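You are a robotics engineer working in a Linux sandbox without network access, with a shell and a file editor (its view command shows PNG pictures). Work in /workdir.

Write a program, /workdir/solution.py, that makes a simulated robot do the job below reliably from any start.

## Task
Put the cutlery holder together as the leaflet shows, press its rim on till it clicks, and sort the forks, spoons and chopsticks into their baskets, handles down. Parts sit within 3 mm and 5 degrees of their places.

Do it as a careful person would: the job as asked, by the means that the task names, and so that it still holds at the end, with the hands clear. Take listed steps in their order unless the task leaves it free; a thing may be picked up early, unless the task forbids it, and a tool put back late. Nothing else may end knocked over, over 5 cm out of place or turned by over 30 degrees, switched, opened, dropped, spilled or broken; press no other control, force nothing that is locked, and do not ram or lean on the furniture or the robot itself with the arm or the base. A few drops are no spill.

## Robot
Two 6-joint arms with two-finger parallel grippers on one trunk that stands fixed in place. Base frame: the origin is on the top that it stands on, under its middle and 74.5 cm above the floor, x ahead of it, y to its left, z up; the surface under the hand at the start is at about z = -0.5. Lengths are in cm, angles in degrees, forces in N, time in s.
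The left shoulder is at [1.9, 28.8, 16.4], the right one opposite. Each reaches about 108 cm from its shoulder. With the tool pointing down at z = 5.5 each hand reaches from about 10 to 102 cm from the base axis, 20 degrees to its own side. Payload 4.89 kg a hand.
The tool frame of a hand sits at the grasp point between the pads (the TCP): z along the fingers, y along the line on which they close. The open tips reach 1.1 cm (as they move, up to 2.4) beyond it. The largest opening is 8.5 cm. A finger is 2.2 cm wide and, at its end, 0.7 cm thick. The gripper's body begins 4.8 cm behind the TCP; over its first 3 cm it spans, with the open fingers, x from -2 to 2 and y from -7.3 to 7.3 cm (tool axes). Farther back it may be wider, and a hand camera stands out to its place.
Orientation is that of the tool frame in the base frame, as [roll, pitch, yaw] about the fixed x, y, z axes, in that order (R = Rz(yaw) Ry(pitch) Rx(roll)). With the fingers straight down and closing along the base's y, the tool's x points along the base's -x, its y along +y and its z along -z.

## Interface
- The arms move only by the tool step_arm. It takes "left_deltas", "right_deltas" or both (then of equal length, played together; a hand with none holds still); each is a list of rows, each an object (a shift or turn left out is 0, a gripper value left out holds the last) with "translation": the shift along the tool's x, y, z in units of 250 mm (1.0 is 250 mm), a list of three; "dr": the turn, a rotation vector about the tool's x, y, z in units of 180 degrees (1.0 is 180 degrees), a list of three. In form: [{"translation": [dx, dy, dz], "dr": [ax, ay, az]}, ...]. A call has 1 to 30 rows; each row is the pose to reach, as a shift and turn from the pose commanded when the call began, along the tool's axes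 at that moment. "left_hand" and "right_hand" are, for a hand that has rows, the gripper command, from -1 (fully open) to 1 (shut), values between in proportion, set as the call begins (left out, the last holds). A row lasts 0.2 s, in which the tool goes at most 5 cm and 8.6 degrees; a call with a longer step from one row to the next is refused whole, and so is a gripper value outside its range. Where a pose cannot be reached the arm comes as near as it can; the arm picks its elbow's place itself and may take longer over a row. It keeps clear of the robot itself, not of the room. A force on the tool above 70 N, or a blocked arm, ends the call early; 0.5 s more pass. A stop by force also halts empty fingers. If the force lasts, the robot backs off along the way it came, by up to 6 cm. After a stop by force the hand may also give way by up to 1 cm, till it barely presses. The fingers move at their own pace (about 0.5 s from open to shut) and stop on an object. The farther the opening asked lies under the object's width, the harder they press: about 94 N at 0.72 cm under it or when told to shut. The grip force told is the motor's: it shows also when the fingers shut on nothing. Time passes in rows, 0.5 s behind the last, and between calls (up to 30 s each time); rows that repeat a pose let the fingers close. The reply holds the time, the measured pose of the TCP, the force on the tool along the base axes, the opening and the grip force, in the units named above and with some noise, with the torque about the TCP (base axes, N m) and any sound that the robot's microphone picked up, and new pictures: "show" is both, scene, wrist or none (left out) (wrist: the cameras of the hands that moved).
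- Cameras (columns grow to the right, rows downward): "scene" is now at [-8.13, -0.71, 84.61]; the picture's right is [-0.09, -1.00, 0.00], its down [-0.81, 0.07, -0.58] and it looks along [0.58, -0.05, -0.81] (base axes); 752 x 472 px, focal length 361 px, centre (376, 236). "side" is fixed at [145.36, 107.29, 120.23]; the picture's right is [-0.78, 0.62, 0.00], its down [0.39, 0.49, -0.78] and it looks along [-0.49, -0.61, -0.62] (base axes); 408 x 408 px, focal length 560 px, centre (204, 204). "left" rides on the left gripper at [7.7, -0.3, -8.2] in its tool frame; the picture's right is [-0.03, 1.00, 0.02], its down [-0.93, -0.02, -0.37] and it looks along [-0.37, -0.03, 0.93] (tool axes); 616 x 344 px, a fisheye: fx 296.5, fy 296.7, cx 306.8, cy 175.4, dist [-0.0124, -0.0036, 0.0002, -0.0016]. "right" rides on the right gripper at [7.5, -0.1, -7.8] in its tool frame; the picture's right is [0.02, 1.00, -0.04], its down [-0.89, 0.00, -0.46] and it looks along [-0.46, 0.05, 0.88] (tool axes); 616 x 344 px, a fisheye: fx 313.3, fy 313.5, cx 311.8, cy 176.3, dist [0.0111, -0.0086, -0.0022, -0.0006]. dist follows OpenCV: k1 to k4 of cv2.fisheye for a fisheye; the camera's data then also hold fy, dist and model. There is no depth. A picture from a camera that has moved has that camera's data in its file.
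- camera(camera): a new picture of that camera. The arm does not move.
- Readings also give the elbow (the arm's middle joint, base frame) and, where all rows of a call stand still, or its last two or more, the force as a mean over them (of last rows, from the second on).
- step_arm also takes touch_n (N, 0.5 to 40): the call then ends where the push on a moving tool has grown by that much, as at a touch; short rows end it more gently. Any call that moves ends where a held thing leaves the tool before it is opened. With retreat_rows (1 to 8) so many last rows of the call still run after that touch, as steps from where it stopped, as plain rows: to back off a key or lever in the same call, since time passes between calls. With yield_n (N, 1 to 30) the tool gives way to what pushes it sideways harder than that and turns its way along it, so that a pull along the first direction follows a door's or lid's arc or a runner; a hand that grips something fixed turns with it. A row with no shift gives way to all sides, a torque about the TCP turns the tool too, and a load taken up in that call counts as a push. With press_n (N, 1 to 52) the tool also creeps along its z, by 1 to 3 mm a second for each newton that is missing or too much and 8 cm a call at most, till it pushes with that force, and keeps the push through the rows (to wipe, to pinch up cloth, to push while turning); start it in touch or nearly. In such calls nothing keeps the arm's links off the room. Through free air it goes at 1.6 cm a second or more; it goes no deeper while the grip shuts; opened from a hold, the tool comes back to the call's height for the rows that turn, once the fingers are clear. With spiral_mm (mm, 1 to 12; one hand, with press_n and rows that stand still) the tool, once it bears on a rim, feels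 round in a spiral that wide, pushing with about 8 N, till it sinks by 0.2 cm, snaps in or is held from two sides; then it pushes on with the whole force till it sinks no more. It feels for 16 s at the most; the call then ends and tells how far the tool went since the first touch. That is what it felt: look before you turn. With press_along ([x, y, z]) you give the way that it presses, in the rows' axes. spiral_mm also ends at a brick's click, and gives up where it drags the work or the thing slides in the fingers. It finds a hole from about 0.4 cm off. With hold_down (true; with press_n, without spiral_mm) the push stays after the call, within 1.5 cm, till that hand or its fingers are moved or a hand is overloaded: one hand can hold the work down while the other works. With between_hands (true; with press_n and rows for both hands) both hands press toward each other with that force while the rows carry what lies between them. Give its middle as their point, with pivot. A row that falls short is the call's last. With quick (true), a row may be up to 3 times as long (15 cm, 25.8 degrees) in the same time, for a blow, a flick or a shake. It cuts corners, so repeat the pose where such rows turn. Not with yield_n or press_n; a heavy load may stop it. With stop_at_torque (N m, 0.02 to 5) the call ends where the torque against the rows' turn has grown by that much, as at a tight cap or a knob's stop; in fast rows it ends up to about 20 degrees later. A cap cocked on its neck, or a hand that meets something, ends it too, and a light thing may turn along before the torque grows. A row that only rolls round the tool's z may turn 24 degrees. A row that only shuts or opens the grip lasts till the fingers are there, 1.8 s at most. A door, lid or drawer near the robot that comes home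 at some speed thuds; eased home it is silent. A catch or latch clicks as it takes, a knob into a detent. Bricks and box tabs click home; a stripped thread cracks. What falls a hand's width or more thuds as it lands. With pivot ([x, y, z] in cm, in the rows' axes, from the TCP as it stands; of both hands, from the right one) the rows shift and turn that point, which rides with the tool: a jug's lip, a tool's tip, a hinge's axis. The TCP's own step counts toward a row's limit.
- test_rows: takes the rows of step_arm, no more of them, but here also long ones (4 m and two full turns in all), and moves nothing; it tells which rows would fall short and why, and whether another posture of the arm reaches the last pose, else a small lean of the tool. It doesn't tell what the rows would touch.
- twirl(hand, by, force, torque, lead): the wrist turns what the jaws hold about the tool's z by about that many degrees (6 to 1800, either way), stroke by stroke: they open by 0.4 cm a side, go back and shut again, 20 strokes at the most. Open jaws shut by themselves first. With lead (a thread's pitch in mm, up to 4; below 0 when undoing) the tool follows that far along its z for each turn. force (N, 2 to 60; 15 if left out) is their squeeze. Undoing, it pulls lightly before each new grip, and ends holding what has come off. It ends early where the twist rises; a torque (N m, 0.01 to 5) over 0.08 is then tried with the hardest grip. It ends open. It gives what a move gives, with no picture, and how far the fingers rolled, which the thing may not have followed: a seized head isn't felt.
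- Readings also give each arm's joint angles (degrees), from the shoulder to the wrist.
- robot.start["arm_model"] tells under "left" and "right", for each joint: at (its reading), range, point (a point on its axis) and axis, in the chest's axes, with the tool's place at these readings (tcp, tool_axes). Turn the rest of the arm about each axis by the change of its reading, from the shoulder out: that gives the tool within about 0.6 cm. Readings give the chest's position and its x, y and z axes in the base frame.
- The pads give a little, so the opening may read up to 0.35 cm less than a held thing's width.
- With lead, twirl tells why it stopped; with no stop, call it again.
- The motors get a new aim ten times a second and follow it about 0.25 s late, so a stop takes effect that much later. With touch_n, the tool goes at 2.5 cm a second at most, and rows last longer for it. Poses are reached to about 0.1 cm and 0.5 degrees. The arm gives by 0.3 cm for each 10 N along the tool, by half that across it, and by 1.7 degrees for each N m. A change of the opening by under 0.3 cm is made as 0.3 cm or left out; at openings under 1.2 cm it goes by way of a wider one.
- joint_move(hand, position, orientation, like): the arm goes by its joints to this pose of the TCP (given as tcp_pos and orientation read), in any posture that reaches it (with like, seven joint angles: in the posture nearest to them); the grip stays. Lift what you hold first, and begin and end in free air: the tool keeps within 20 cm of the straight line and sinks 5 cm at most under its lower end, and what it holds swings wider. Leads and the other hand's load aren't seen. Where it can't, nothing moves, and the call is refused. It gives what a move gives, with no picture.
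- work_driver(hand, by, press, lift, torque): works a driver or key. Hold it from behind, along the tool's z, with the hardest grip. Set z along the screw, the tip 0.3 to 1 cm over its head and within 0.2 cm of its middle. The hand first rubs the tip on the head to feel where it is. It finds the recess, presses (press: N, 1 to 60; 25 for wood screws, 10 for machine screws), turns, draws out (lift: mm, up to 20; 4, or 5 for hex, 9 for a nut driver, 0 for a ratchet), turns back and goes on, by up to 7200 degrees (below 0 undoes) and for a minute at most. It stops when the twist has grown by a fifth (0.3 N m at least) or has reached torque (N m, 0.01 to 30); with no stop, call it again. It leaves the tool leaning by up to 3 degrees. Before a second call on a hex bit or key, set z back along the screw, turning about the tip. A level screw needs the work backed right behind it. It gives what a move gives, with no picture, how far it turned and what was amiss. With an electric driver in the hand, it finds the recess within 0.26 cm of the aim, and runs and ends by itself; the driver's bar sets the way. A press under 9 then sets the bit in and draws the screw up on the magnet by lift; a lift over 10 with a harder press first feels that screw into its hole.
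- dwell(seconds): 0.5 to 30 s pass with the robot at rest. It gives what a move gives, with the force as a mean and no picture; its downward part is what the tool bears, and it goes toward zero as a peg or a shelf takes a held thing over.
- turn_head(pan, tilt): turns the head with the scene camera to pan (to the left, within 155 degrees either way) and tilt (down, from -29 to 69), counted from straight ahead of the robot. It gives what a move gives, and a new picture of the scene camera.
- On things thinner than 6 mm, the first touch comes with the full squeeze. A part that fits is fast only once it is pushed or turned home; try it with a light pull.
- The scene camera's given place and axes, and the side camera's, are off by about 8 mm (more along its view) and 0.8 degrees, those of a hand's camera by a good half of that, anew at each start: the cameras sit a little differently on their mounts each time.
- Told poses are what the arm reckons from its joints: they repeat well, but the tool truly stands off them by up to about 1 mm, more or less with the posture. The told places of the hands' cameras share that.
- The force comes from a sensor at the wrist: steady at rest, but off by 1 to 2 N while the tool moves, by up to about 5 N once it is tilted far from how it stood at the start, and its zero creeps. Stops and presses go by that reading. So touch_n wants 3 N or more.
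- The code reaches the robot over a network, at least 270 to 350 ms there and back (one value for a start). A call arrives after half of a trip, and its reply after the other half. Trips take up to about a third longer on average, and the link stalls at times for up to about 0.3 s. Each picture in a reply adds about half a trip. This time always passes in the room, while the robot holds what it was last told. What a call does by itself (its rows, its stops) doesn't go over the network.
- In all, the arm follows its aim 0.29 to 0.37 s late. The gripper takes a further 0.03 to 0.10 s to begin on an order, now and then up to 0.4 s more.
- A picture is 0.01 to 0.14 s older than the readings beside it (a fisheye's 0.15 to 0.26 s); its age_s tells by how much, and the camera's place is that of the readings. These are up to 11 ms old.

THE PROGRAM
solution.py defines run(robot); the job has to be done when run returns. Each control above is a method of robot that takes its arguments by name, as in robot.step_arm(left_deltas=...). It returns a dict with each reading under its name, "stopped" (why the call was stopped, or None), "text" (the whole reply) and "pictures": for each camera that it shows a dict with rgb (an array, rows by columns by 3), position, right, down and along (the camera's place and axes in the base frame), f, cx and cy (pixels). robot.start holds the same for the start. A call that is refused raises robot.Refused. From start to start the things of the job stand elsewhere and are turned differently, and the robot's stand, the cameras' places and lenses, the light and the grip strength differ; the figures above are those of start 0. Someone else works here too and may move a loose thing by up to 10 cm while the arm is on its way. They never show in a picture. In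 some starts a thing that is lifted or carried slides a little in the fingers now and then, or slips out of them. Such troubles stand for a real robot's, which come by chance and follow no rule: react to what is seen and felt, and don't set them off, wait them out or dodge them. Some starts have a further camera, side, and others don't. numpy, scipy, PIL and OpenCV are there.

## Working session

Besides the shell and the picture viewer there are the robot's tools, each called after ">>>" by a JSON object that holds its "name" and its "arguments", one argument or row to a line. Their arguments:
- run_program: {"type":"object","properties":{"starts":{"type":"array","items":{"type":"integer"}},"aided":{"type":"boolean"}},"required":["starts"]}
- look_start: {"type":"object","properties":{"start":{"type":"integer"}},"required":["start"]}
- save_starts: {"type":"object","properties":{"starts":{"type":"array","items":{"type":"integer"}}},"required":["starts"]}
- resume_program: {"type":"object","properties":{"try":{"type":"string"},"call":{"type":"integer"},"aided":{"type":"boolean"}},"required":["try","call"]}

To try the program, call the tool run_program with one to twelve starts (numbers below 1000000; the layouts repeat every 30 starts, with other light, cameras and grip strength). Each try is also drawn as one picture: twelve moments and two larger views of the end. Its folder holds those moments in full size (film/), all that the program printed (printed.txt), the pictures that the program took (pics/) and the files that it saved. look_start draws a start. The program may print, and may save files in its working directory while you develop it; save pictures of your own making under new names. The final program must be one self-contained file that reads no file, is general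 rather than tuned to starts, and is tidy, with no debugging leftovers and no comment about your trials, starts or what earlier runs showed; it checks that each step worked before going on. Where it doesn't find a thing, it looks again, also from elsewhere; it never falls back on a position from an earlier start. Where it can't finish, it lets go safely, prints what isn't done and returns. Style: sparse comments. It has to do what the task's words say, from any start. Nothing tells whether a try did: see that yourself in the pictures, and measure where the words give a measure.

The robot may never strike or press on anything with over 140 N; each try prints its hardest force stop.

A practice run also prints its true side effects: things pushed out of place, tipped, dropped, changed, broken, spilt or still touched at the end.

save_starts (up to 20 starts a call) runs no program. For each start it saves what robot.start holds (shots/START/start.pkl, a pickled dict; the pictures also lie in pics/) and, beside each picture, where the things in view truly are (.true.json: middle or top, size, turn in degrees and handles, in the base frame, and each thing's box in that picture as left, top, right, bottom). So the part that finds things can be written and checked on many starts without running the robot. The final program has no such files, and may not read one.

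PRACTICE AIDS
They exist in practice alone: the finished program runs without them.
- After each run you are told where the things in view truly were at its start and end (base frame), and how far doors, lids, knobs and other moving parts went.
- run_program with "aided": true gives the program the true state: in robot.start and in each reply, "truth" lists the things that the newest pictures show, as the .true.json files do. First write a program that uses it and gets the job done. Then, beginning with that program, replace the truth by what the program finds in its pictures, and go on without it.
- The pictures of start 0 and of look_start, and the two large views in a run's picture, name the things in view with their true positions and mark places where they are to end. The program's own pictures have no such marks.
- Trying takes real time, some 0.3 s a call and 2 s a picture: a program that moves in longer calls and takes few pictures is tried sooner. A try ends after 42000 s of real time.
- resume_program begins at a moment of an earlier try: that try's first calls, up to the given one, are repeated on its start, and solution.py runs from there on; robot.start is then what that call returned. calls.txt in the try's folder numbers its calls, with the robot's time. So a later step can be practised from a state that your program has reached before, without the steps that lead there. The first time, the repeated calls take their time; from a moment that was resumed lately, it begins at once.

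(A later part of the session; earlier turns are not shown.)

```bash
cd /workdir && cat src/30_things.py
```

```text
# ---------------------------------------------------------------- things

MAT = 0.8
TRAY_FLOOR, TRAY_WALL = 0.6, 1.5
SLEEVE_HEIGHT, BASKET_HEIGHT, TAB_HEIGHT, RIM_HEIGHT = 8.4, 8.3, 10.4, 1.3
RIM_SEAT, SLOT_FLOOR = 7.8, 0.4
HOLDER_HEIGHT = TRAY_FLOOR + RIM_SEAT + RIM_HEIGHT
PITCH = 7.72
WINDOW = (2.875, 3.45)
SLOT_X, SLOT_Y = 1.45, 1.8
SEATS = [shift(0, y, TRAY_FLOOR) for y in (-PITCH, 0, PITCH)]
SLOTS = [(x, y) for x in (-SLOT_X, SLOT_X) for y in (-SLOT_Y, SLOT_Y)]
BASKET_CORE = Box((-2.6, -3.2, 0.5), (2.6, 3.2, BASKET_HEIGHT - 0.1))
HUES = 1.5 * np.eye(3) - 0.5


def not_wood(rgb):
    return -((rgb[..., 0] - rgb[..., 2]) / rgb.sum(-1)).clip(-0.08, 0.3) * 4


def saturation(rgb):
    return (np.ptp(rgb, axis=-1) / (rgb.max(-1) + 10) / 0.45).clip(0, 1)


SHEET = shift(z=0.3) @ turn(y=-30)
SHEET_HALF, SHEET_HEIGHT = 21.0, 29.7


def sheet_edges(step):
    up, slant = (0, 0, 1), SHEET[:3, 2]
    low, high = (apply(SHEET, [[0, -SHEET_HALF, h], [0, SHEET_HALF, h]]) for h in (0, SHEET_HEIGHT))
    return (edge(*low, up, -slant, 3) + edge(*high, up, slant, 3)
            + edge(low[0], high[0], up, (0, -1, 0), step) + edge(low[1], high[1], up, (0, 1, 0), step))


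LEAFLET = Shape(sheet_edges(2), pale_on_dark,
                [Box((-0.4, -SHEET_HALF, 0), (0, SHEET_HALF, SHEET_HEIGHT), SHEET), 
                 Box((0, -14, 0), (2, 14, 22), shift(-18.5) @ turn(y=9))])
LEAFLET_FOOT = Box((-19.5, -SHEET_HALF, 0), (0, SHEET_HALF, 3))
LEAFLET_FROM_ABOVE = Shape(sheet_edges(6) + frame_edges(9.75, SHEET_HALF, 0.3, at=(-9.75, 0)), any_step, [],
                           hiding=[Box((-0.4, 0.5 - SHEET_HALF, 0.5), (-0.2, SHEET_HALF - 0.5, SHEET_HEIGHT - 0.5), SHEET)])


def rim_edges():
    pieces = frame_edges(3.81, 12.1, RIM_HEIGHT, trim=1) + frame_edges(3.81, 12.1, 0, -1, trim=1)
    for y in (-PITCH, 0, PITCH):
        pieces += frame_edges(*WINDOW, RIM_HEIGHT, 1, -1, (0, y), 0.5) + frame_edges(*WINDOW, 0.8, -1, -1, (0, y), 0.5)
    return pieces


def sleeve_edges():
    pieces = frame_edges(3.27, 11.63, SLEEVE_HEIGHT, trim=0.5)
    for y in (-PITCH / 2, PITCH / 2):
        pieces += edge((-2.8, y, SLEEVE_HEIGHT - 0.3), (2.8, y, SLEEVE_HEIGHT - 0.3), (0, 0, 1), (0, 1, 0))
    return pieces


def basket_shape(funnel):
    pieces = frame_edges(3, 3.6, BASKET_HEIGHT) + post_edges(3, 3.6, 0.5, BASKET_HEIGHT) + frame_edges(2.9, 3.5, 0.15, -1, trim=0.4)
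    pieces += frame_edges(0.2, 2.15, TAB_HEIGHT, trim=0.05) + post_edges(0.2, 2.15, BASKET_HEIGHT, TAB_HEIGHT)
    for slot in SLOTS:
        pieces += frame_edges(*funnel, BASKET_HEIGHT, 1, -1, slot)
    tab = Box((-0.2, -2.15, BASKET_HEIGHT), (0.2, 2.15, TAB_HEIGHT))
    return Shape(pieces, any_step, [Box((-3, -3.6, 0), (3, 3.6, BASKET_HEIGHT)), tab], hiding=[tab, BASKET_CORE])


def ladder(outer, window):
    """The footprint of a frame with three windows."""
    return lambda x, y: (abs(x) < outer[0]) & (abs(y) < outer[1]) & (
        (abs(x) > window[0]) | (np.minimum(abs(y), abs(abs(y) - PITCH)) > window[1]))


def standing_out(feature, size, most):
    """The feature as far as it stands out from its surroundings in thin strokes."""
    return lambda rgb: cv2.morphologyEx(feature(rgb), cv2.MORPH_TOPHAT, np.ones((size, size))).clip(0, most) / most


class Thing:
    def __init__(self, name, shape, pose, kind=None, placed=False):
        self.name, self.shape, self.pose, self.kind, self.placed = name, shape, pose, kind, placed

    @property
    def place(self):
        return self.pose[:3, 3]

    def on_either_face(self, fit):
        """Tries a way of fitting with each face up, and keeps the face that fits clearly better."""
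        fits = {self.shape: fit(self.shape)}
        if fits[self.shape][1] < 0.8:
            fits.update({face: fit(face) for face in self.kind.faces if face is not self.shape})
        self.shape = max(fits, key=lambda face: max(fits[face][1], 0.45) + 0.06 * (face is self.shape))
        return fits[self.shape]


class Kind:
    """A sort of loose thing, and how to find it."""
    slack, head_start = LEVEL, 0.0
    second_thoughts = [shift(x, y) for x in (-0.6, 0, 0.6) for y in (-0.6, 0, 0.6)]

    def __init__(self, name, shape, stencil, count=1):
        self.name, self.shape, self.stencil, self.count = name, shape, stencil, count
        self.faces, self.seated_shape = [shape], shape.on_any_ground()

    def variants(self, guess):
        return [guess]

    def fit(self, shape, views, pose, reaches=(8, 5, 3, 2)):
        return refine(shape, views, pose, self.slack, reaches)

    def refit(self, shape, views, pose):
        """The best fit near a pose that is about right."""
        fits = [self.fit(shape, views, pose, reaches) for reaches in ((4, 3, 2), (8, 5, 3, 2), (14, 9, 5, 3, 2))]
        if best_fit(fits)[1] < 0.75:
            fits += [self.fit(shape, views, pose @ change, (6, 4, 3, 2)) for change in self.second_thoughts]
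        return best_fit(fits, self.head_start)

    def sits_at(self, views, pose):
        slack = (0.1, 0.1, 0.05, 0.2, 0.2, 0.5)
        score = max(refine(self.seated_shape, views, pose, slack, reaches)[1] for reaches in ((3, 2), (5, 3, 2)))
        note('sits', self.name, '%.2f' % score)
        return score > 0.57

    def find(self, views, centre, half):
        """Things that may be of this kind, with their scores."""
        for guess, score in self.stencil.guesses(views, centre, half, 2 * self.count + 6):
            if score > 0.03:
                near = nearest_views(views, self.shape, guess)
                pose, score = best_fit(self.fit(self.shape, near, T) for T in self.variants(guess))
                thing = Thing(self.name, self.shape, pose, self)
                if 0.4 < score < 0.65:
                    thing.pose, score = thing.on_either_face(lambda face: self.refit(face, near, pose))
                yield thing, score


class Basket(Kind):
    slack = (3, 3, 0.7, 15, 15, 20)

    def __init__(self, name, channel, funnel):
        def top(x, y):
            return (abs(x) < 3) & (abs(y) < 3.6) & ((abs(abs(x) - SLOT_X) > funnel[0]) | (abs(abs(y) - SLOT_Y) > funnel[1]))

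        def colour(rgb):
            return (rgb @ self.hue / (cv2.dilate(rgb[..., channel], np.ones((9, 9))) + 10)).clip(0) * 3

        super().__init__(name, basket_shape(funnel), Stencil(top, BASKET_HEIGHT - 0.3, colour, range(-90, 90, 10)))
        self.channel, self.hue = channel, HUES[channel]
        self.blob = Stencil(lambda x, y: np.hypot(x, y) < 4.5, 3.5, colour, [0], 3, 0.4)
        self.seated_shape.edges = self.shape.edges[(abs(self.shape.edges[:, 0, :2]) < (2.9, 3.5)).all(1)]

    def variants(self, guess):
        leans = ((0, 0), (9, 0), (-9, 0), (0, 9), (0, -9))
        return [guess @ twist([0, 0, BASKET_HEIGHT, x, y, 0]) @ flat(0, 0, -BASKET_HEIGHT, yaw) for yaw in (0, 90) for x, y in leans]

    def fit(self, shape, views, pose, reaches=(8, 5, 3, 2)):
        pose, score = refine(shape, views, pose, self.slack if tilt_of(pose) < 45 else (1.5, 1.5, 3, 12, 12, 12), reaches)
        return pose, score * self.has_colour(views, pose)

    def find(self, views, centre, half):
        found = list(super().find(views, centre, half))
        if best_fit(found)[1] < 0.65:
            for guess, _ in self.blob.guesses(views, centre, half, 3):
                near = nearest_views(views, self.shape, guess)
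                lying = [guess @ flat(0, 0, height, yaw) @ turn(y=90) @ flat(0, 0, -BASKET_HEIGHT / 2, roll)
                         for height, roll in ((3, 0), (3.6, 90)) for yaw in range(0, 360, 20)]
                pose = best_fit(self.fit(self.shape, near, T, (14, 9, 5, 3, 2)) for T in lying)[0]
                pose, score = self.refit(self.shape, near, pose)
                found.append((Thing(self.name, self.shape, pose, self), score))
        return found

    def tint(self, rgb):
        return tone(rgb) @ self.hue

    def has_colour(self, views, pose):
        spots = apply(pose, BASKET_CORE.grid(0.6))
        spots = spots[np.argsort(spots[:, 2])[-120:]]
        rgb = np.concatenate([np.zeros((1, 3))] + [view.sample(view.project(spots))[view.sees(spots)] for view in views])
        tints = np.percentile(tone(rgb) @ HUES, 60, axis=0)
        return tints.argmax() == self.channel and tints.max() > 0.15

    def sits_at(self, views, pose):
        return super().sits_at(views, pose) and self.has_colour(views, pose)

    def is_filled(self, view, pose, slot):
        """Whether something that is not of the basket's colour rises from this slot."""
        image, channels = cv2.GaussianBlur(view.rgb, (0, 0), 0.8), [self.channel, int(self.channel == 0)]
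        top, mouth = (view.sample(view.project(apply(pose @ shift(z=BASKET_HEIGHT), points)), image)[..., channels].T
                      for points in (level_grid(2.5, 3, 0.5), level_grid(0.4, 0.7, 0.1) + (*slot, 0.7)))
        foreign = (mouth[1] - mouth[0] * np.median(top[1] / (top[0] + 1))) / (mouth[0] + 0.1 * np.percentile(top[0], 75) + 3)
        note('filled', '%.2f' % np.percentile(foreign, 92))
        return np.percentile(foreign, 92) > 0.12


class Holder(Kind):
    """All parts together. The two edges of a bar of the rim look alike, so the colours beside them count too."""
    head_start = 0.06
    second_thoughts = [shift(x, y) for x in (-0.9, 0, 0.9) for y in (-0.9, 0, 0.9)]

    def __init__(self, rim, baskets):
        def windows(x, y):
            return (abs(x) < WINDOW[0]) & (np.minimum(abs(y), abs(abs(y) - PITCH)) < WINDOW[1])

        members = [(rim.shape, shift(z=TRAY_FLOOR + RIM_SEAT))] + [(basket.seated_shape, seat) for basket, seat in zip(baskets, SEATS)]
        super().__init__("holder", Assembly(members), Stencil(windows, HOLDER_HEIGHT - 0.3, saturation, range(-24, 25)))
        sills = np.array([frame_edges(*WINDOW, HOLDER_HEIGHT, 1, -1, seat[:2, 3], 0.4) for seat in SEATS])
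        middle, inward = sills[:, :, :2].mean(2), sills[:, :, 3]
        self.probes = np.array([middle - 0.35 * inward, middle + 0.35 * inward, middle + 0.35 * inward - (0, 0, 0.8)])
        self.baskets, self.sides = baskets, inward @ (1, 2, 0)

    def fit(self, shape, views, pose, reaches=(5, 3, 2)):
        pose, score = super().fit(shape, views, pose, reaches)
        probes, hits, seen = apply(pose, self.probes), np.zeros(self.sides.shape), np.zeros(self.sides.shape)
        for view in views:
            rgb = view.sample(view.project(probes))
            bar, *inside = np.stack([basket.tint(rgb[:, k]) for k, basket in enumerate(self.baskets)], 1)
            shown = view.sees(probes).all(0)
            hits += shown * ((np.maximum(*inside) - bar - 0.1) / 0.15).clip(0, 1)
            seen += shown
        framing = min((hits[self.sides == k].sum() + 1) / (seen[self.sides == k].sum() + 2) for k in np.unique(self.sides))
        return pose, np.sqrt(score * framing)


class Piece(Kind):
    slack = (3, 3, 0.3, 0, 2, 15)
    second_thoughts = [flat(x, 0, z, yaw) for x in (-0.6, 0, 0.6) for z in (-MAT, 0, MAT) for yaw in (0, 180)]

    def __init__(self, name, shape, feature, level, turn_range):
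        def outline(x, y):
            return abs(y) < np.interp(x, shape.spine[:, 0], shape.half, 0, 0)

        super().__init__(name, shape, Stencil(outline, level, feature, turn_range, 0.7), 4)
        if not shape.square:
            self.faces.append(shape.turned_over())
        x, y = (0.3, 0.3) if shape.square else (0.5, 1.2)
        self.seated_shape = Shape([], None, [Box((-x, -y, 0), (x, y, SLOT_FLOOR + np.ptp(shape.spine[:, 0])))])

    def variants(self, guess):
        return [guess @ flat(x, 0, 0, yaw) for x in (-2, -1, 0, 1, 2) for yaw in (0, 180)]


TRAY = Kind("tray", Shape(frame_edges(4.1, 12.4, TRAY_WALL, trim=1) + frame_edges(4.06, 12.4, 0, -1, trim=1), black_on_wood,
                          [Box((-4.1, -12.4, 0), (4.1, 12.4, TRAY_WALL))], outline=True),
            Stencil(lambda x, y: (abs(x) < 4.2) & (abs(y) < 12.4), 1.2, not_wood, range(-24, 25, 2), 1.1, 0.4))
RIM = Kind("rim", Shape(rim_edges(), black_on_wood, [Box((-3.81, -12.1, 0), (3.81, 12.1, RIM_HEIGHT))], outline=True),
           Stencil(ladder((3.85, 12.15), (2.85, 3.4)), 1.0, not_wood, range(-90, 90, 3)))
SLEEVE = Kind("sleeve", Shape(sleeve_edges(), bright_line, [Box((-3.4, -11.7, 0), (3.4, 11.7, SLEEVE_HEIGHT))]),
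              Stencil(ladder((3.55, 11.9), (3.0, 3.55)), SLEEVE_HEIGHT, standing_out(steeliness, 5, 0.4), range(-90, 90, 2)))
GREEN_BASKET = Basket("green basket", 1, (0.88, 0.88))
BLUE_BASKET = Basket("blue basket", 2, (0.97, 1.24))
RED_BASKET = Basket("red basket", 0, (0.97, 1.24))
CHOPSTICK = Piece("chopstick", Rod([(-10.5, 0.33, 1.05, 0), (10.5, 0.17, 1.05, 0)], None, red_on_plain),
                  standing_out(redness, 7, 0.5), 1.05, range(-90, 90, 2))
SPOON = Piece("spoon", Rod([(-7.87, 0.4, 0.33, 0), (-7.4, 0.62, 0.3, 0), (-6.2, 0.67, 0.38, 0), (-3, 0.56, 0.73, 0),
                            (0, 0.4, 1.12, 0), (2.2, 0.43, 1.09, 0), (3, 1.05, 1.05, 0.4), (4, 1.55, 1.1, 0.85),
                            (5.1, 1.7, 1.12, 1), (6.2, 1.55, 1.17, 0.85), (7.2, 1.02, 1.2, 0.45), (7.83, 0.35, 1.2, 0)],
                           0.1, pale_on_dark), standing_out(paleness, 17, 0.7), 0.9, range(-180, 180, 4))
FORK = Piece("fork", Rod([(-8.25, 0.4, 0.33, 0), (-7.7, 0.64, 0.3, 0), (-6.5, 0.67, 0.37, 0), (-3, 0.56, 0.75, 0),
                          (0, 0.41, 1.11, 0), (1.8, 0.41, 0.91, 0), (3, 1.02, 0.52, 0), (4.2, 1.28, 0.33, 0),
                          (6, 1.2, 0.37, 0), (8.19, 1.02, 1.15, 0)],
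                         0.1, pale_on_dark), standing_out(paleness, 17, 0.7), 0.6, range(-180, 180, 4))
BASKETS, PIECES = (GREEN_BASKET, BLUE_BASKET, RED_BASKET), (CHOPSTICK, SPOON, FORK)
KINDS = (SLEEVE, *BASKETS, RIM, *PIECES)
LOOKALIKES = {SPOON: FORK, FORK: SPOON}
HOLDER = Holder(RIM, BASKETS)
```

```bash
cd /workdir && cat src/40_arm.py
```

```text
# ---------------------------------------------------------------- arms

class Trouble(Exception):
    """A step did not work."""


DOWN = turn(y=180)
WIDEST = 8.5
TUCKS = (0, -8, -16, -24, -32)
UPPER_ARM, FOREARM, WRIST_OFFSET, WRIST_LINK, HAND = 42.5, 39.2, 13.4, 10.0, 24.21
GIRTHS = np.repeat([5.5, 4.5, 5.5, 3.5], [3, 13, 3, 10])


def pointing(position, yaw, tilt=0.0):
    return flat(*position, yaw) @ turn(y=-tilt) @ DOWN


def tip_reach(width):
    """How far the finger tips lie beyond the TCP at this opening."""
    return np.sqrt(5.7 ** 2 - (width / 2 - 0.55) ** 2) - 3.27


def finger_boxes(width):
    tip = tip_reach(width)
    finger = [Box((-1.3, width / 2 - 0.1, tip - 4), (1.3, width / 2 + 1.5, tip + 0.2)),
              Box((-2.1, 0, -9), (2.1, max(6.5, width / 2 + 3.3), tip - 6)),
              Box((-2.1, width / 2, tip - 6), (2.1, width / 2 + 3.6, tip - 3.6))]
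    return finger + [box.at(turn(z=180)) for box in finger]


def hand_spheres(width):
    y, tip = width / 2, tip_reach(width)
    finger = [(x, y + 0.35, tip - z, 0.35) for x in (-0.78, 0, 0.78) for z in (0.33, 1.0)]
    finger += [(x, y + 0.65, tip - z, 0.65) for x in (-0.5, 0.5) for z in (1.35, 2.3, 3.2)]
    finger += [(x, y + 0.9, tip - 4.7, 1.0) for x in (-1, 1)]
    finger += [(0, y + 2.2, tip - 4.6, 1.3), (0, 0.65 * y + 4.0, tip / 2 - 5.7, 1.5), (0, 0.3 * y + 5.4, -7.3 - 0.3 * y, 1.7),
               (0, 0.3 * y + 1.4, -5.2, 2.2), (0, 2.8, -8, 2.6)]
    body = [(0, 0, z, 4.6) for z in (-12.5, -16, -20, -24, -27)] + [(8.1, 0, -10.1, 2.7), (5.2, 0, -11.6, 1.5), (-4, 0, -10, 3)]
    return np.vstack([finger, np.array(finger) * [1, -1, 1, 1], body])


def came_off(reply):
    return "left the tool" in (reply["stopped"] or "")


class Linkage:
    """The arm's geometry. Its angles are heading, lean, elbow, wrist pitch, wrist side angle and roll."""

    def __init__(self, base):
        self.base, self.inward = np.array(base, float), -np.sign(base[1])

    @staticmethod
    def plane(heading):
        c, s = np.cos(heading), np.sin(heading)
        return np.stack([c, s, 0 * c], -1), np.stack([-s, c, 0 * c], -1)

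    def angles(self, poses):
        x, z = poses[:, :3, 0], poses[:, :3, 2]
        wrist = poses[:, :3, 3] - HAND * z - self.base
        with np.errstate(invalid="ignore"):
            heading = np.arctan2(wrist[:, 1], wrist[:, 0])
            heading -= self.inward * np.arcsin(WRIST_OFFSET / np.hypot(wrist[:, 0], wrist[:, 1]))
            ahead, left = self.plane(heading)
            link = unit(np.cross(z, left))
            root = wrist - WRIST_LINK * link
            out, up = (root * ahead).sum(-1), root[:, 2]
            elbow = np.arccos((out ** 2 + up ** 2 - UPPER_ARM ** 2 - FOREARM ** 2) / (2 * UPPER_ARM * FOREARM))
        lean = np.arctan2(out, up) - np.arctan2(FOREARM * np.sin(elbow), UPPER_ARM + FOREARM * np.cos(elbow))
        pitch = np.arctan2(link[:, 2], (link * ahead).sum(-1))
        roll = np.arctan2((x * np.cross(link, z)).sum(-1), -(x * link).sum(-1))
        return np.degrees([heading, lean, elbow, pitch, np.arcsin((z * left).sum(-1).clip(-1, 1)), roll]).T

    @staticmethod
    def allows(angles, spare=0):
        heading, lean, elbow, pitch, side, roll = angles.T
        turns = np.array([heading, lean - 10, elbow - 87, lean + elbow + pitch - 103, side, roll]).T
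        return (abs(turns) < np.subtract([120, 75, 69, 160, 70, 173], spare)).all(-1)

    def joints(self, angles):
        """Elbow, forearm's end, wrist's root, and the tool's pose."""
        heading, lean, bend, pitch, side, roll = np.radians(angles).T[:, :, None]
        ahead, left = self.plane(heading[:, 0])
        up = np.array([0.0, 0.0, 1.0])
        elbow = self.base + UPPER_ARM * (np.sin(lean) * ahead + np.cos(lean) * up)
        end = elbow + FOREARM * (np.sin(lean + bend) * ahead + np.cos(lean + bend) * up)
        root = end + self.inward * WRIST_OFFSET * left
        link = np.cos(pitch) * ahead + np.sin(pitch) * up
        z = np.cos(side) * np.cross(left, link) + np.sin(side) * left
        x = np.sin(roll) * np.cross(link, z) - np.cos(roll) * link
        poses = np.tile(np.eye(4), (len(angles), 1, 1))
        poses[:, :3] = np.stack([x, np.cross(z, x), z, root + WRIST_LINK * link + HAND * z], -1)
        return elbow, end, root, poses

    def spheres(self, angles, carried):
        """Centres and radii that cover the links; `carried` are spheres in the tool's frame."""
        elbow, end, root, poses = self.joints(angles)
        inward = (root - end) / WRIST_OFFSET
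        wrist = poses[:, :3, 3] - HAND * poses[:, :3, 2]
        links = [(self.base + 4 * inward, self.base + 15.5 * inward, 3, 7.0),
                 (self.base + 13.8 * inward, elbow + 13.8 * inward, 13, 6.0), (elbow + 2 * inward, elbow + 15 * inward, 3, 7.0),
                 (elbow, end, 10, 7.0), (end - 1.5 * inward, root, 5, 5.2),
                 (1.2 * root - 0.2 * wrist, wrist, 4, 5.2)]
        held = np.einsum("nij,sj->nsi", poses[:, :3, :3], carried[:, :3]) + poses[:, None, :3, 3]
        centres = np.concatenate([np.linspace(a, b, n, axis=1) for a, b, n, _ in links] + [held], 1)
        return centres, np.concatenate([np.full(n, r) for _, _, n, r in links] + [carried[:, 3]])

    def sweep(self, a, b):
        """Poses on the way from one set of angles to another."""
        return self.joints(np.linspace(a, b, int(np.linalg.norm((b - a) * [0.7, 0.7, 0.5, 0.3, 0.3, 0.25])) + 2))[3]


class Arm:
    def __init__(self, cell, name):
        self.cell, self.name = cell, name
        start = cell.robot.start
        self.linkage = Linkage(np.add(start["chest position"], start["arm_model"][name]["point"][0]))
        self.lens = inv(self.pose) @ View(start["pictures"][name]).told
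        self.mount = np.eye(4)
        self.rest, self.outward_limit = self.pose, 0
        self.load = self.hold = self.held_width = self.source = None

    def reading(self, key):
        return np.array(self.cell.readings[f"{self.name}_{key}"], float)

    @property
    def pose(self):
        T = shift(*self.reading("tcp_pos"))
        T[:3, :3] = Rotation.from_euler("xyz", self.reading("orientation"), degrees=True).as_matrix()
        return T

    @property
    def width(self):
        return float(self.reading("width"))

    @property
    def other(self):
        return next(arm for arm in self.cell.arms if arm is not self)

    def outfit(self):
        """Spheres round the hand and its load."""
        points = apply(self.hold, self.load.shape.points()) if self.load else np.zeros((0, 3))
        return np.vstack([hand_spheres(self.width), np.c_[points, np.zeros(len(points))]])

    def clearance(self, poses, outfit=None, ignore=(), partner=None):
        """For each pose and obstacle the room between them; `partner` is a pose to assume for the other arm."""
        angles = self.linkage.angles(np.asarray(poses))
        outfit = self.outfit() if outfit is None else outfit
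        centres, radii = self.linkage.spheres(np.nan_to_num(angles), outfit)
        room = list((Boxes(self.cell.obstacles(ignore)).distances(centres) - radii).min(-1))
        own = np.linalg.norm(centres[:, :len(GIRTHS), None] - centres[:, None, -len(outfit):], axis=-1)
        own -= GIRTHS[:, None] + np.where(outfit[:, 3] > 0, outfit[:, 3], 2.0)
        partner = self.other.pose if partner is None else partner
        points, sizes = self.other.linkage.spheres(self.other.linkage.angles(partner[None]), self.other.outfit())
        apart = (cdist(centres.reshape(-1, 3), points[0]) - sizes).min(1).reshape(len(angles), -1) - radii
        return np.where(self.linkage.allows(angles), [*room, own.min((1, 2)), apart.min(1) - 1.5], -99.0).T

    def room(self, ways, width, ignore=()):
        """The least room along each of these rows of poses, with the other arm at rest unless it holds something."""
        ways = np.asarray(ways)
        room = np.full(len(ways), -99.0)
        angles = self.linkage.angles(ways.reshape(-1, 4, 4))
        ok = self.linkage.allows(angles, 3) & (-self.linkage.inward * angles[:, 0] < self.outward_limit)
        ok = ok.reshape(len(ways), -1).all(1)
        if ok.any():
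            each = self.clearance(ways[ok].reshape(-1, 4, 4), hand_spheres(width), ignore, None if self.other.load else self.other.rest)
            room[ok] = each.reshape(ok.sum(), -1).min(1)
        return room

    def brushes(self, boxes, poses):
        """For each pose, whether the shoulder or a long link would touch these boxes."""
        centres = self.linkage.spheres(np.nan_to_num(self.linkage.angles(poses)), np.zeros((0, 4)))[0]
        return (Boxes(boxes).distances(centres[:, :len(GIRTHS)]) - GIRTHS).min((0, 2)) < 1.2

    def size_up(self, obstacles):
        """Finds how far the arm can swing outward between the leaflet and the camera's post, and where it rests."""
        headings = np.arange(-21, 90, 3)
        angles = np.array([(-self.linkage.inward * heading, lean, 45, 0, 0, 0) for lean in TUCKS for heading in headings])
        centres, radii = self.linkage.spheres(angles, hand_spheres(0))
        room = (Boxes(obstacles).distances(centres) - radii).min((0, 2)).reshape(len(TUCKS), -1)
        self.outward_limit = headings[np.cumprod(room[:, 1:] > 0.3, axis=1).sum(1).max()] + 1
        comfort = room.clip(max=1.5) - abs(headings) / 20 - abs(np.add(TUCKS, 16))[:, None] / 40
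        self.rest = self.linkage.joints(angles)[3][comfort.argmax()]

    def effort(self, poses, start=None):
        angles = self.linkage.angles(np.array([self.pose if start is None else start, *poses]))
        effort = np.linalg.norm((angles[1:] - angles[0]) * [2, 2, 1.5, 1, 1, 0.7], axis=1)
        return np.where(self.linkage.allows(angles[1:]), effort, np.inf)

    def route(self, goal, margin):
        """A way to the goal that keeps clear of everything known, or None."""
        ends = np.array([self.pose, goal])
        first, last = self.linkage.angles(ends)
        outfit = self.outfit()
        room = self.clearance(ends, outfit)
        if room[1].min() < -0.5:
            return None
        needed = np.minimum(np.where(room > -99, room, margin).min(0) - 0.2, margin)
        detours = [[]]
        for lift in (3, 8, 14, 22):
            raised = ends.copy()
            raised[:, 2, 3] = ends[:, 2, 3].max() + lift
            above = self.linkage.angles(raised)
            detours += [above[:1], above[1:], above]
        for lean in TUCKS:
            for forearm in (105, 85):
                tucked = np.array([first, last])
                tucked[:, 1:3] = lean, forearm - lean
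                detours += [tucked, [detours[6][0], *tucked, detours[6][1]]]
        for spread in np.linspace(0.2, 1.5, 120):
            shares = np.sort(self.cell.random.random(2))[:, None]
            detours.append(first + shares * (last - first) + spread * self.cell.random.normal([0, -8, 0, 0, 0, 0], [15, 12, 12, 25, 20, 35], (2, 6)))
        for detour in detours:
            stops = np.array([first, *detour, last])
            if self.linkage.allows(stops[1:]).all():
                path = np.concatenate([self.linkage.sweep(a, b) for a, b in zip(stops, stops[1:])])
                if all((self.clearance(part, outfit) >= needed).all() for part in (path[1::6], path[1:])):
                    return path
        return None

    def step(self, poses, width=None, **options):
        back = inv(self.pose)
        options[f"{self.name}_deltas"] = [{"translation": (D[:3, 3] / 25).tolist(), "dr": (rotvec(D) / 180).tolist()}
                                          for D in back @ np.asarray(poses)]
        if width is not None:
            options[f"{self.name}_hand"] = float(np.clip(1 - 2 * width / WIDEST, -1, 1))
        reply = self.cell.call("step_arm", **options)
        if self.load and (self.width < self.held_width - 0.25 or came_off(reply)):
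            note('LOST', self.load.name, self.width, ps(self.pose))
            lost, self.load = self.load, None
            self.cell.things.remove(lost)
            raise Trouble(f"the {lost.name} slipped out of the fingers")
        return reply

    def follow(self, path, pace=4.2, **options):
        """Runs along a path at `pace` cm a row, easing in and out. False if something stopped it."""
        lengths = [max(d / pace, a / min(7.5, 1.5 + 1.5 * pace)) + 1e-6 for d, a in map(gap, path, path[1:])]
        times = np.r_[0, np.cumsum(lengths)]
        k = np.arange(int(times[-1]) + 3)
        speeds = np.minimum(1, np.minimum(k + 1, k[::-1] + 1) / 3)
        places = np.interp(np.cumsum(speeds) / speeds.sum() * times[-1], times, np.arange(len(path)))
        rows = [blend(path[int(p)], path[min(int(p) + 1, len(path) - 1)], p % 1) for p in places]
        for part in np.array_split(np.array(rows), (len(rows) + 22) // 23):
            reply = self.step(part, **options)
            if came_off(reply):
                reached = np.argmin([sum(gap(self.pose, row)) for row in part])
                reply = self.step([*part[reached:], part[-1]], **options)
            if reply["stopped"]:
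                return False
            distance, angle = gap(self.pose, part[-1])
            if distance > 0.7 or angle > 1.0:
                if distance > 3 or angle > 6:
                    raise Trouble(f"the {self.name} arm fell short")
                self.cell.call("dwell", seconds=0.5)
                self.step([part[-1]] * 2)
        return True

    def glide(self, goal, pace=2.0):
        if not self.follow(line(self.pose, goal), pace):
            raise Trouble(f"the {self.name} hand met something")

    def feel(self, goal, force=5.0, pace=0.5):
        """Moves straight toward the goal till it touches something. True if it did."""
        return not self.follow(line(self.pose, goal), pace, touch_n=force)

    def go(self, goal):
        for margin, pace in ((2.0, 4.2), (0.2, 2.0)):
            path = self.route(goal, margin)
            if path is not None:
                if not self.follow(path, pace):
                    raise Trouble(f"the {self.name} arm met something")
                return True
        return False

    def park(self):
        return gap(self.pose, self.rest)[0] < 1 or self.go(self.rest)

    def reach(self, goal):
        """Goes to the goal if there is a free way. The other arm makes room first."""
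        if not self.other.load:
            self.other.park()
        return self.go(goal)

    def rise(self, height, pace=2.5):
        self.glide(shift(z=height) @ self.pose, pace)

    def press(self, force, rows=5, **options):
        """Pushes straight down."""
        return self.step([self.pose] * rows, press_n=force, press_along=(-self.pose[2, :3]).tolist(), **options)

    def travel(self, goal):
        if not self.reach(goal):
            raise Trouble(f"the {self.name} arm has no free way")

    def grip(self, width):
        if abs(self.width - width) > 0.15:
            self.step([self.pose] * 3, width)
        return self.width

    def picture(self):
        blinds = [box.at(arm.pose) for arm in self.cell.arms for box in finger_boxes(arm.width)]
        return View(self.cell.call("camera", camera=self.name)["pictures"][self.name], self.mount, blinds + self.cell.screens)

    def aim(self, eye, target, roll):
        """The tool's pose that puts the target in the middle of a picture taken from the eye."""
        along = unit(np.subtract(target, eye))
        down = unit(np.cross(along, turn(z=roll)[:3, 1]) + 1e-6)
        camera = shift(*eye)
        camera[:3, :3] = Rotation.from_matrix(np.array([np.cross(down, along), down, along]).T).as_matrix()
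        return camera @ inv(self.lens)

    def look(self, target, offsets, rolls=range(-180, 180, 30), near=None):
        """A picture of the target from the first of these offsets that can be reached, or None."""
        for offset in offsets:
            poses = np.array([self.aim(np.add(target, offset), target, roll) for roll in rolls])
            poses = poses[self.room(poses[:, None], self.width) > 0.5]
            for pose in poses[np.argsort(self.effort(poses, near) + 150 * poses[:, 2, 2])[:2]]:
                if self.reach(pose):
                    return self.picture()
        return None
```

```bash
cd /workdir && cat src/50_cell.py src/55_grasps.py
```

```text
# ---------------------------------------------------------------- the work place

def cone(distance, slant, bearings):
    return [turn(z=bearing)[:3, :3] @ turn(y=slant)[:3, 2] * distance for bearing in bearings]


class Cell:
    """The robot, and what it knows about the things round it."""

    def __init__(self, robot):
        self.robot, self.readings = robot, dict(robot.start)
        self.random = np.random.default_rng(0)
        self.arms = [Arm(self, "left"), Arm(self, "right")]
        self.things, self.unknown, self.sounds = [], [], ""
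        self.tray = self.leaflet = self.crown = None

    def call(self, control, **arguments):
        try:
            reply = getattr(self.robot, control)(**arguments)
        except self.robot.Refused as refusal:
            raise Trouble(f"{control} was refused: {refusal}")
        self.readings.update(reply)
        self.sounds += str(reply.get("heard", ""))
        return reply

    @property
    def level(self):
        return self.tray.pose[2, 3]

    def obstacles(self, ignore=()):
        post, behind = Box((-12, -3.5, 0), (-4, 3.5, 95)), Box((-150, -150, -50), (-32, 150, 150))
        wall = Box((-150, -150, -50), (150, -70, 150), self.tray.pose)
        top = Box((-150, -150, -50), (150, 150, -MAT if "mat" in ignore else 0), self.tray.pose)
        away = [*ignore, *(arm.load for arm in self.arms)]
        boxes = [box.at(thing.pose) for thing in self.things if thing not in away for box in thing.shape.boxes]
        return [post, behind, wall, top, *self.unknown, *boxes]

    def set_leaflet(self, pose, way=()):
        """The arms keep clear of the leaflet, and of the way that it is to go."""
        self.leaflet.pose = pose
        for arm in self.arms:
            arm.size_up(self.obstacles() + [box.at(stop) for stop in way for box in LEAFLET.boxes])

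    def forget(self, kind, pose):
        self.things = [thing for thing in self.things if thing.kind is not kind or gap(thing.pose, pose)[0] > 2.5]

    def settle(self, kind, pose):
        """Notes that a thing of this kind is in its place on the holder."""
        self.forget(kind, pose)
        self.things.append(Thing(kind.name, kind.seated_shape, pose, kind, placed=True))
        if kind in (SLEEVE, HOLDER):
            self.crown = self.things[-1]
        if kind is RIM:
            self.settle(HOLDER, self.tray.pose)

    @property
    def screens(self):
        return [] if self.crown is self.tray else [Box((-3.3, -11.7, 0), (3.3, 11.7, SLEEVE_HEIGHT), self.tray.pose)]

    def fit_holder(self, views, part, seek=False):
        pieces = [(thing.shape, thing.pose) for thing in self.things if thing.placed and thing.kind in PIECES]
        pieces += [(arm.load.shape, arm.pose @ arm.hold) for arm in self.arms if arm.load]
        views = [view.behind([box.at(pose) for shape, pose in pieces for box in shape.boxes]) for view in views]
        fits = [part.kind.refit(part.shape, views, part.pose)]
        if seek and fits[0][1] < 0.6:
            guesses = part.kind.stencil.guesses(views, part.place, (12, 12), 6)
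            fits += [part.kind.refit(part.shape, views, guess) for guess, _ in guesses]
        return best_fit(fits, 0.1)

    def track_holder(self, views, part=None, least=0.0):
        """Follows the holder by this part, or else seeks its uppermost one. False if it does not show."""
        part, seek = part or self.crown, part is None
        pose, score = self.fit_holder(views, part, seek)
        moved = displacement(TRAY.shape, part.pose, pose)
        note('holder', ps(inv(part.pose) @ pose), '%.2f' % score)
        if score < (0.48 if moved < 0.4 else 0.6):
            return False
        if moved > least:
            motion = pose @ inv(part.pose)
            for thing in self.things:
                if thing.placed:
                    thing.pose = motion @ thing.pose
        return True

    def get_bearings(self):
        """Finds the tray and the leaflet, and sets the hand cameras right."""
        self.overview()
        self.unknown = [Box((-16, -65, 0), (30, 65, 11.5), self.tray.pose),
                        Box((-2, -SHEET_HALF - 3, 0), (2, SHEET_HALF + 3, SHEET_HEIGHT), self.leaflet.pose @ SHEET)]
        first = max(self.arms, key=lambda arm: arm.linkage.inward * self.leaflet.pose[1, 3])
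        self.set_leaflet(self.leaflet.pose)
        self.calibrate(first, touch=True)
        pose = self.measure_leaflet(first)
        self.unknown.pop()
        self.set_leaflet(pose)
        views = self.survey(first)
        self.calibrate(first.other, touch=False)
        self.take_stock(views + self.survey(first.other))
        self.unknown.pop()
        if any(len(self.loose(kind)) < kind.count for kind in KINDS):
            self.look_again(-130)

    def survey(self, arm, turn_by=0):
        side, views = -arm.linkage.inward, []
        arm.grip(WIDEST)
        for x, y, height in ((4, 6, 42), (9, 31, 34), (-7, 36, 40)):
            offsets = cone(height, 20, [turn_by * side]) if turn_by else []
            offsets += cone(height, 10, [180]) + cone(height, 25, [-90 * side, 180]) + cone(height + 5, 40, [-90 * side, -135 * side])
            views.append(arm.look(apply(self.tray.pose, (x, side * y, 0)), offsets))
        return [view for view in views if view]

    def look_again(self, turn_by):
        self.unknown.append(Box((-16, -65, 0), (30, 65, 11.5), self.tray.pose))
        try:
            views = [view for arm in self.arms for view in self.survey(arm, turn_by)]
        finally:
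            self.unknown.pop()
        self.track_holder(nearest_views(views, TRAY.shape, shift(z=10) @ self.tray.pose, 2), least=0.5)
        self.take_stock(views)

    def wanted(self, kind):
        return kind.count - sum(thing.kind is kind and thing.placed for thing in self.things)

    def loose(self, *kinds):
        return [thing for thing in self.things if thing.kind in kinds and not thing.placed]

    def take_stock(self, views):
        """Lists the loose things anew. One that was known stays on the list as long as one of its kind is lacking."""
        known = self.loose(*KINDS)
        self.things = [thing for thing in self.things if thing not in known]
        found = [find for kind in KINDS if self.wanted(kind) for find in kind.find(views, self.tray.place, (32, 62))]
        for thing in [thing for thing, score in sorted(found, key=lambda find: -find[1]) if score > 0.56] + known:
            rivals = self.loose(thing.kind, LOOKALIKES.get(thing.kind, thing.kind))
            taken = any((abs(apply(inv(rival.pose), thing.place)[:2]) < (12, 0.6)).all() for rival in rivals)
            if not taken and len(self.loose(thing.kind)) < self.wanted(thing.kind):
                self.things.append(thing)

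    def overview(self):
        for arm in self.arms if self.tray else ():
            arm.park()
        view = View(self.call("camera", camera="scene")["pictures"]["scene"])
        for pan in (0, 15, -15, None):
            guess, score = best_fit(TRAY.stencil.guesses([view], np.array([50, 0, 0.3]), (22, 32), 1))
            if score > 0.25:
                tray = refine(TRAY.shape, [view], guess, reaches=(4, 3, 2))[0]
                leaflet, score = best_fit(refine(LEAFLET_FROM_ABOVE, [view], tray @ shift(-16.5, y, -MAT), (5, 5, 1, 0, 0, 10), (10, 6, 4, 3))
                                          for y in range(-15, 16, 3))
                if score > 0.2:
                    leaflet[2, 3] = tray[2, 3] - MAT
                    self.tray, self.leaflet = Thing("tray", TRAY.shape, tray, TRAY, placed=True), Thing("leaflet", LEAFLET, leaflet)
                    self.things, self.crown = [self.tray, self.leaflet], self.tray
                    return
            if pan is not None:
                view = View(self.call("turn_head", pan=pan, tilt=58)["pictures"]["scene"])
        raise Trouble("the tray and the leaflet were not found")

    def calibrate(self, arm, touch):
        """Finds how the camera sits on the hand, from pictures of the tray taken all round."""
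        side, yaw = -arm.linkage.inward, yaw_of(self.tray.pose)
        views = []
        for x, y, z, swing, tilt in ((-4, 0, 25, 0, 0), (-2, 5, 22, 70, 0), (-1, -3, 16, 110, -20), (-3, 0, 16, 155, 0),
                                     (2, 3, 17, 150, 30), (0, 6, 16, 90, 30), (-1, 0, 15, 20, 25), (-2, 0, 15, 0, 0)):
            pose = pointing(apply(self.tray.pose, (x, side * y, z)), yaw - side * swing, tilt)
            if arm.reach(pose):
                views.append(arm.picture())
        if len(views) < 4:
            raise Trouble(f"the {arm.name} camera cannot get round the tray")
        if touch:
            self.tray.pose = best_fit(TRAY.stencil.guesses(views[:1], self.tray.pose[:3, 3], (6, 6), 1) + [(self.tray.pose, 0.1)])[0]
            self.fit_mount(arm, views, 0.5)
            self.tray.pose[2, 3] = self.touch_tray(arm) - TRAY_FLOOR
        if self.fit_mount(arm, views, 0.0) < 0.5:
            raise Trouble(f"the {arm.name} camera's pictures of the tray do not agree")

    def fit_mount(self, arm, views, height_slack):
        start, x = self.tray.pose, np.zeros(10)
        slack = np.array([0.5, 0.5, 1.0, 0.6, 0.6, 0.6, 2, 2, height_slack, 5])

        def arrange(x):
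            arm.mount, self.tray.pose = twist((x * slack)[:6]), start @ flat(*(x * slack)[6:])
            for view in views:
                view.pose = view.told @ arm.mount

        def residuals(x):
            arrange(x)
            return np.concatenate([misses(view, self.tray.pose, f) * weights(f) for view, f in zip(views, found)] + [0.3 * x])

        for reach in (16, 12, 8, 4, 3, 2):
            arrange(x)
            found = [TRAY.shape.match(view, self.tray.pose, reach) for view in views]
            x = least_squares(residuals, x, loss="cauchy", f_scale=0.3 * reach).x
        arrange(x)
        return agreement(TRAY.shape, views, self.tray.pose)

    def touch_tray(self, arm):
        """The height of the tray's floor, by touch."""
        floor = pointing(apply(self.tray.pose, (0, 0, TRAY_FLOOR + tip_reach(0))), yaw_of(self.tray.pose))
        arm.travel(shift(z=13) @ floor)
        arm.grip(0)
        height = None
        if not arm.feel(shift(z=1.2) @ floor, 6) and arm.feel(shift(z=-1.2) @ floor, 4, 0.15):
            height = arm.pose[2, 3] - tip_reach(0)
        arm.glide(shift(z=13) @ floor, 3)
        arm.grip(WIDEST)
        if height is None:
            raise Trouble("the tray's floor is not where it was seen")
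        return height

    def measure_leaflet(self, arm):
        views, side = [], -arm.linkage.inward
        for bearings in ((0, 15, 30), (40, 25, -20), (-15, 55)):
            middle = apply(self.leaflet.pose @ SHEET, (0, 0, 14))
            view = arm.look(middle, cone(42, 42, side * np.array(bearings)), (-120, -90, -60, 60, 90, 120, 150, -150))
            views += [view] if view else []
            if len(views) > 1:
                start = flat(*self.leaflet.pose[:2, 3], self.level - MAT, yaw_of(self.leaflet.pose))
                pose, score = best_fit(refine(LEAFLET, views, start @ shift(x, y), reaches=(16, 10, 5, 3))
                                       for x in (-2, 0, 2) for y in (-6, -3, 0, 3, 6))
                if score > 0.3:
                    return pose
        raise Trouble("the leaflet's place is not clear")


# ---------------------------------------------------------------- grasps

class Grasp:
    """The tool's pose on a thing. One that is not `final` serves only to set the thing down elsewhere."""

    def __init__(self, point, yaw, tilt, width, opening, cost=0.0, final=True):
        corner = np.copysign(1.1, tilt)
        self.pose = (flat(*point, yaw) @ shift(corner * (abs(tilt) / 45 - 1)) @ pointing((0, 0, 0), 0, tilt)
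                     @ shift(-corner, 0, -tip_reach(width)))
        self.point, self.width, self.opening, self.cost, self.final = point, width, opening, cost, final

    def slim(self):
        """The same, opened just enough to let go."""
        grasp = copy.copy(self)
        grasp.opening, grasp.cost = min(self.width + 0.8, WIDEST), 0.0
        return grasp


def sleeve_grasps():
    return [Grasp((0, 0, SLEEVE_HEIGHT - 2.5), yaw, tilt, 6.8, WIDEST, abs(tilt) / 20)
            for yaw in (90, -90) for tilt in (0, 20, -20, 40, -40)]


def basket_grasps():
    tilts = (0, 20, -20, 35, -35, 50, -50, 62, -62)
    return ([Grasp((0, 0, BASKET_HEIGHT + 0.3), yaw, tilt, 0.4, 3.0, abs(tilt) / 20) for yaw in (90, -90) for tilt in tilts]
            + [Grasp((0, 0, BASKET_HEIGHT - 2.8), yaw, tilt, 7.2, WIDEST, 2 + abs(tilt) / 20, False) for yaw in (0, 180) for tilt in tilts])


def rim_grasps():
    return [Grasp((x, y, 0.72), yaw, 0, 0.8, 3.0) for x in (-1.5, 1.5) for y in (-PITCH / 2, PITCH / 2) for yaw in (0, 180)]


def piece_grasps(rod, places):
    """The final ones point toward the handle's end, so that the hand leans down when the piece is upright."""
    grasps = []
    for cost, x in enumerate(places):
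        for opening, extra in ((2.6, cost), (1.7, cost + 1.5)):
            for yaw, ahead in ((180, 1), (0, -1)):
                for tilt in (-55, -45, -35, -25, -12, 0, 12, 25, 35, 45):
                    final = tilt * ahead >= 25 and x - rod.spine[0, 0] > 8.5
                    grasps.append(Grasp((x, 0, 0.15), yaw, tilt, rod.width(x), opening, extra + abs(tilt) / 40, final))
    return grasps


GRASPS = {SLEEVE: sleeve_grasps(), GREEN_BASKET: basket_grasps(), BLUE_BASKET: basket_grasps(), RED_BASKET: basket_grasps(),
          RIM: rim_grasps(), CHOPSTICK: piece_grasps(CHOPSTICK.shape, (0.9, -1.8, 3.5)),
          SPOON: piece_grasps(SPOON.shape, (0.9, -3.5)), FORK: piece_grasps(FORK.shape, (0.6, -3.5))}
LEAFLET_GRASPS = [Grasp((-0.1, y, SHEET_HEIGHT - 3), yaw, tilt, 0.2, 5.0, abs(y) / 4 + abs(tilt) / 30)
                  for y in (0, 3, -3, 6, -6, 9, -9) for yaw in (90, -90) for tilt in (0, 20, -20, 35, -35, 50, -50)]
```

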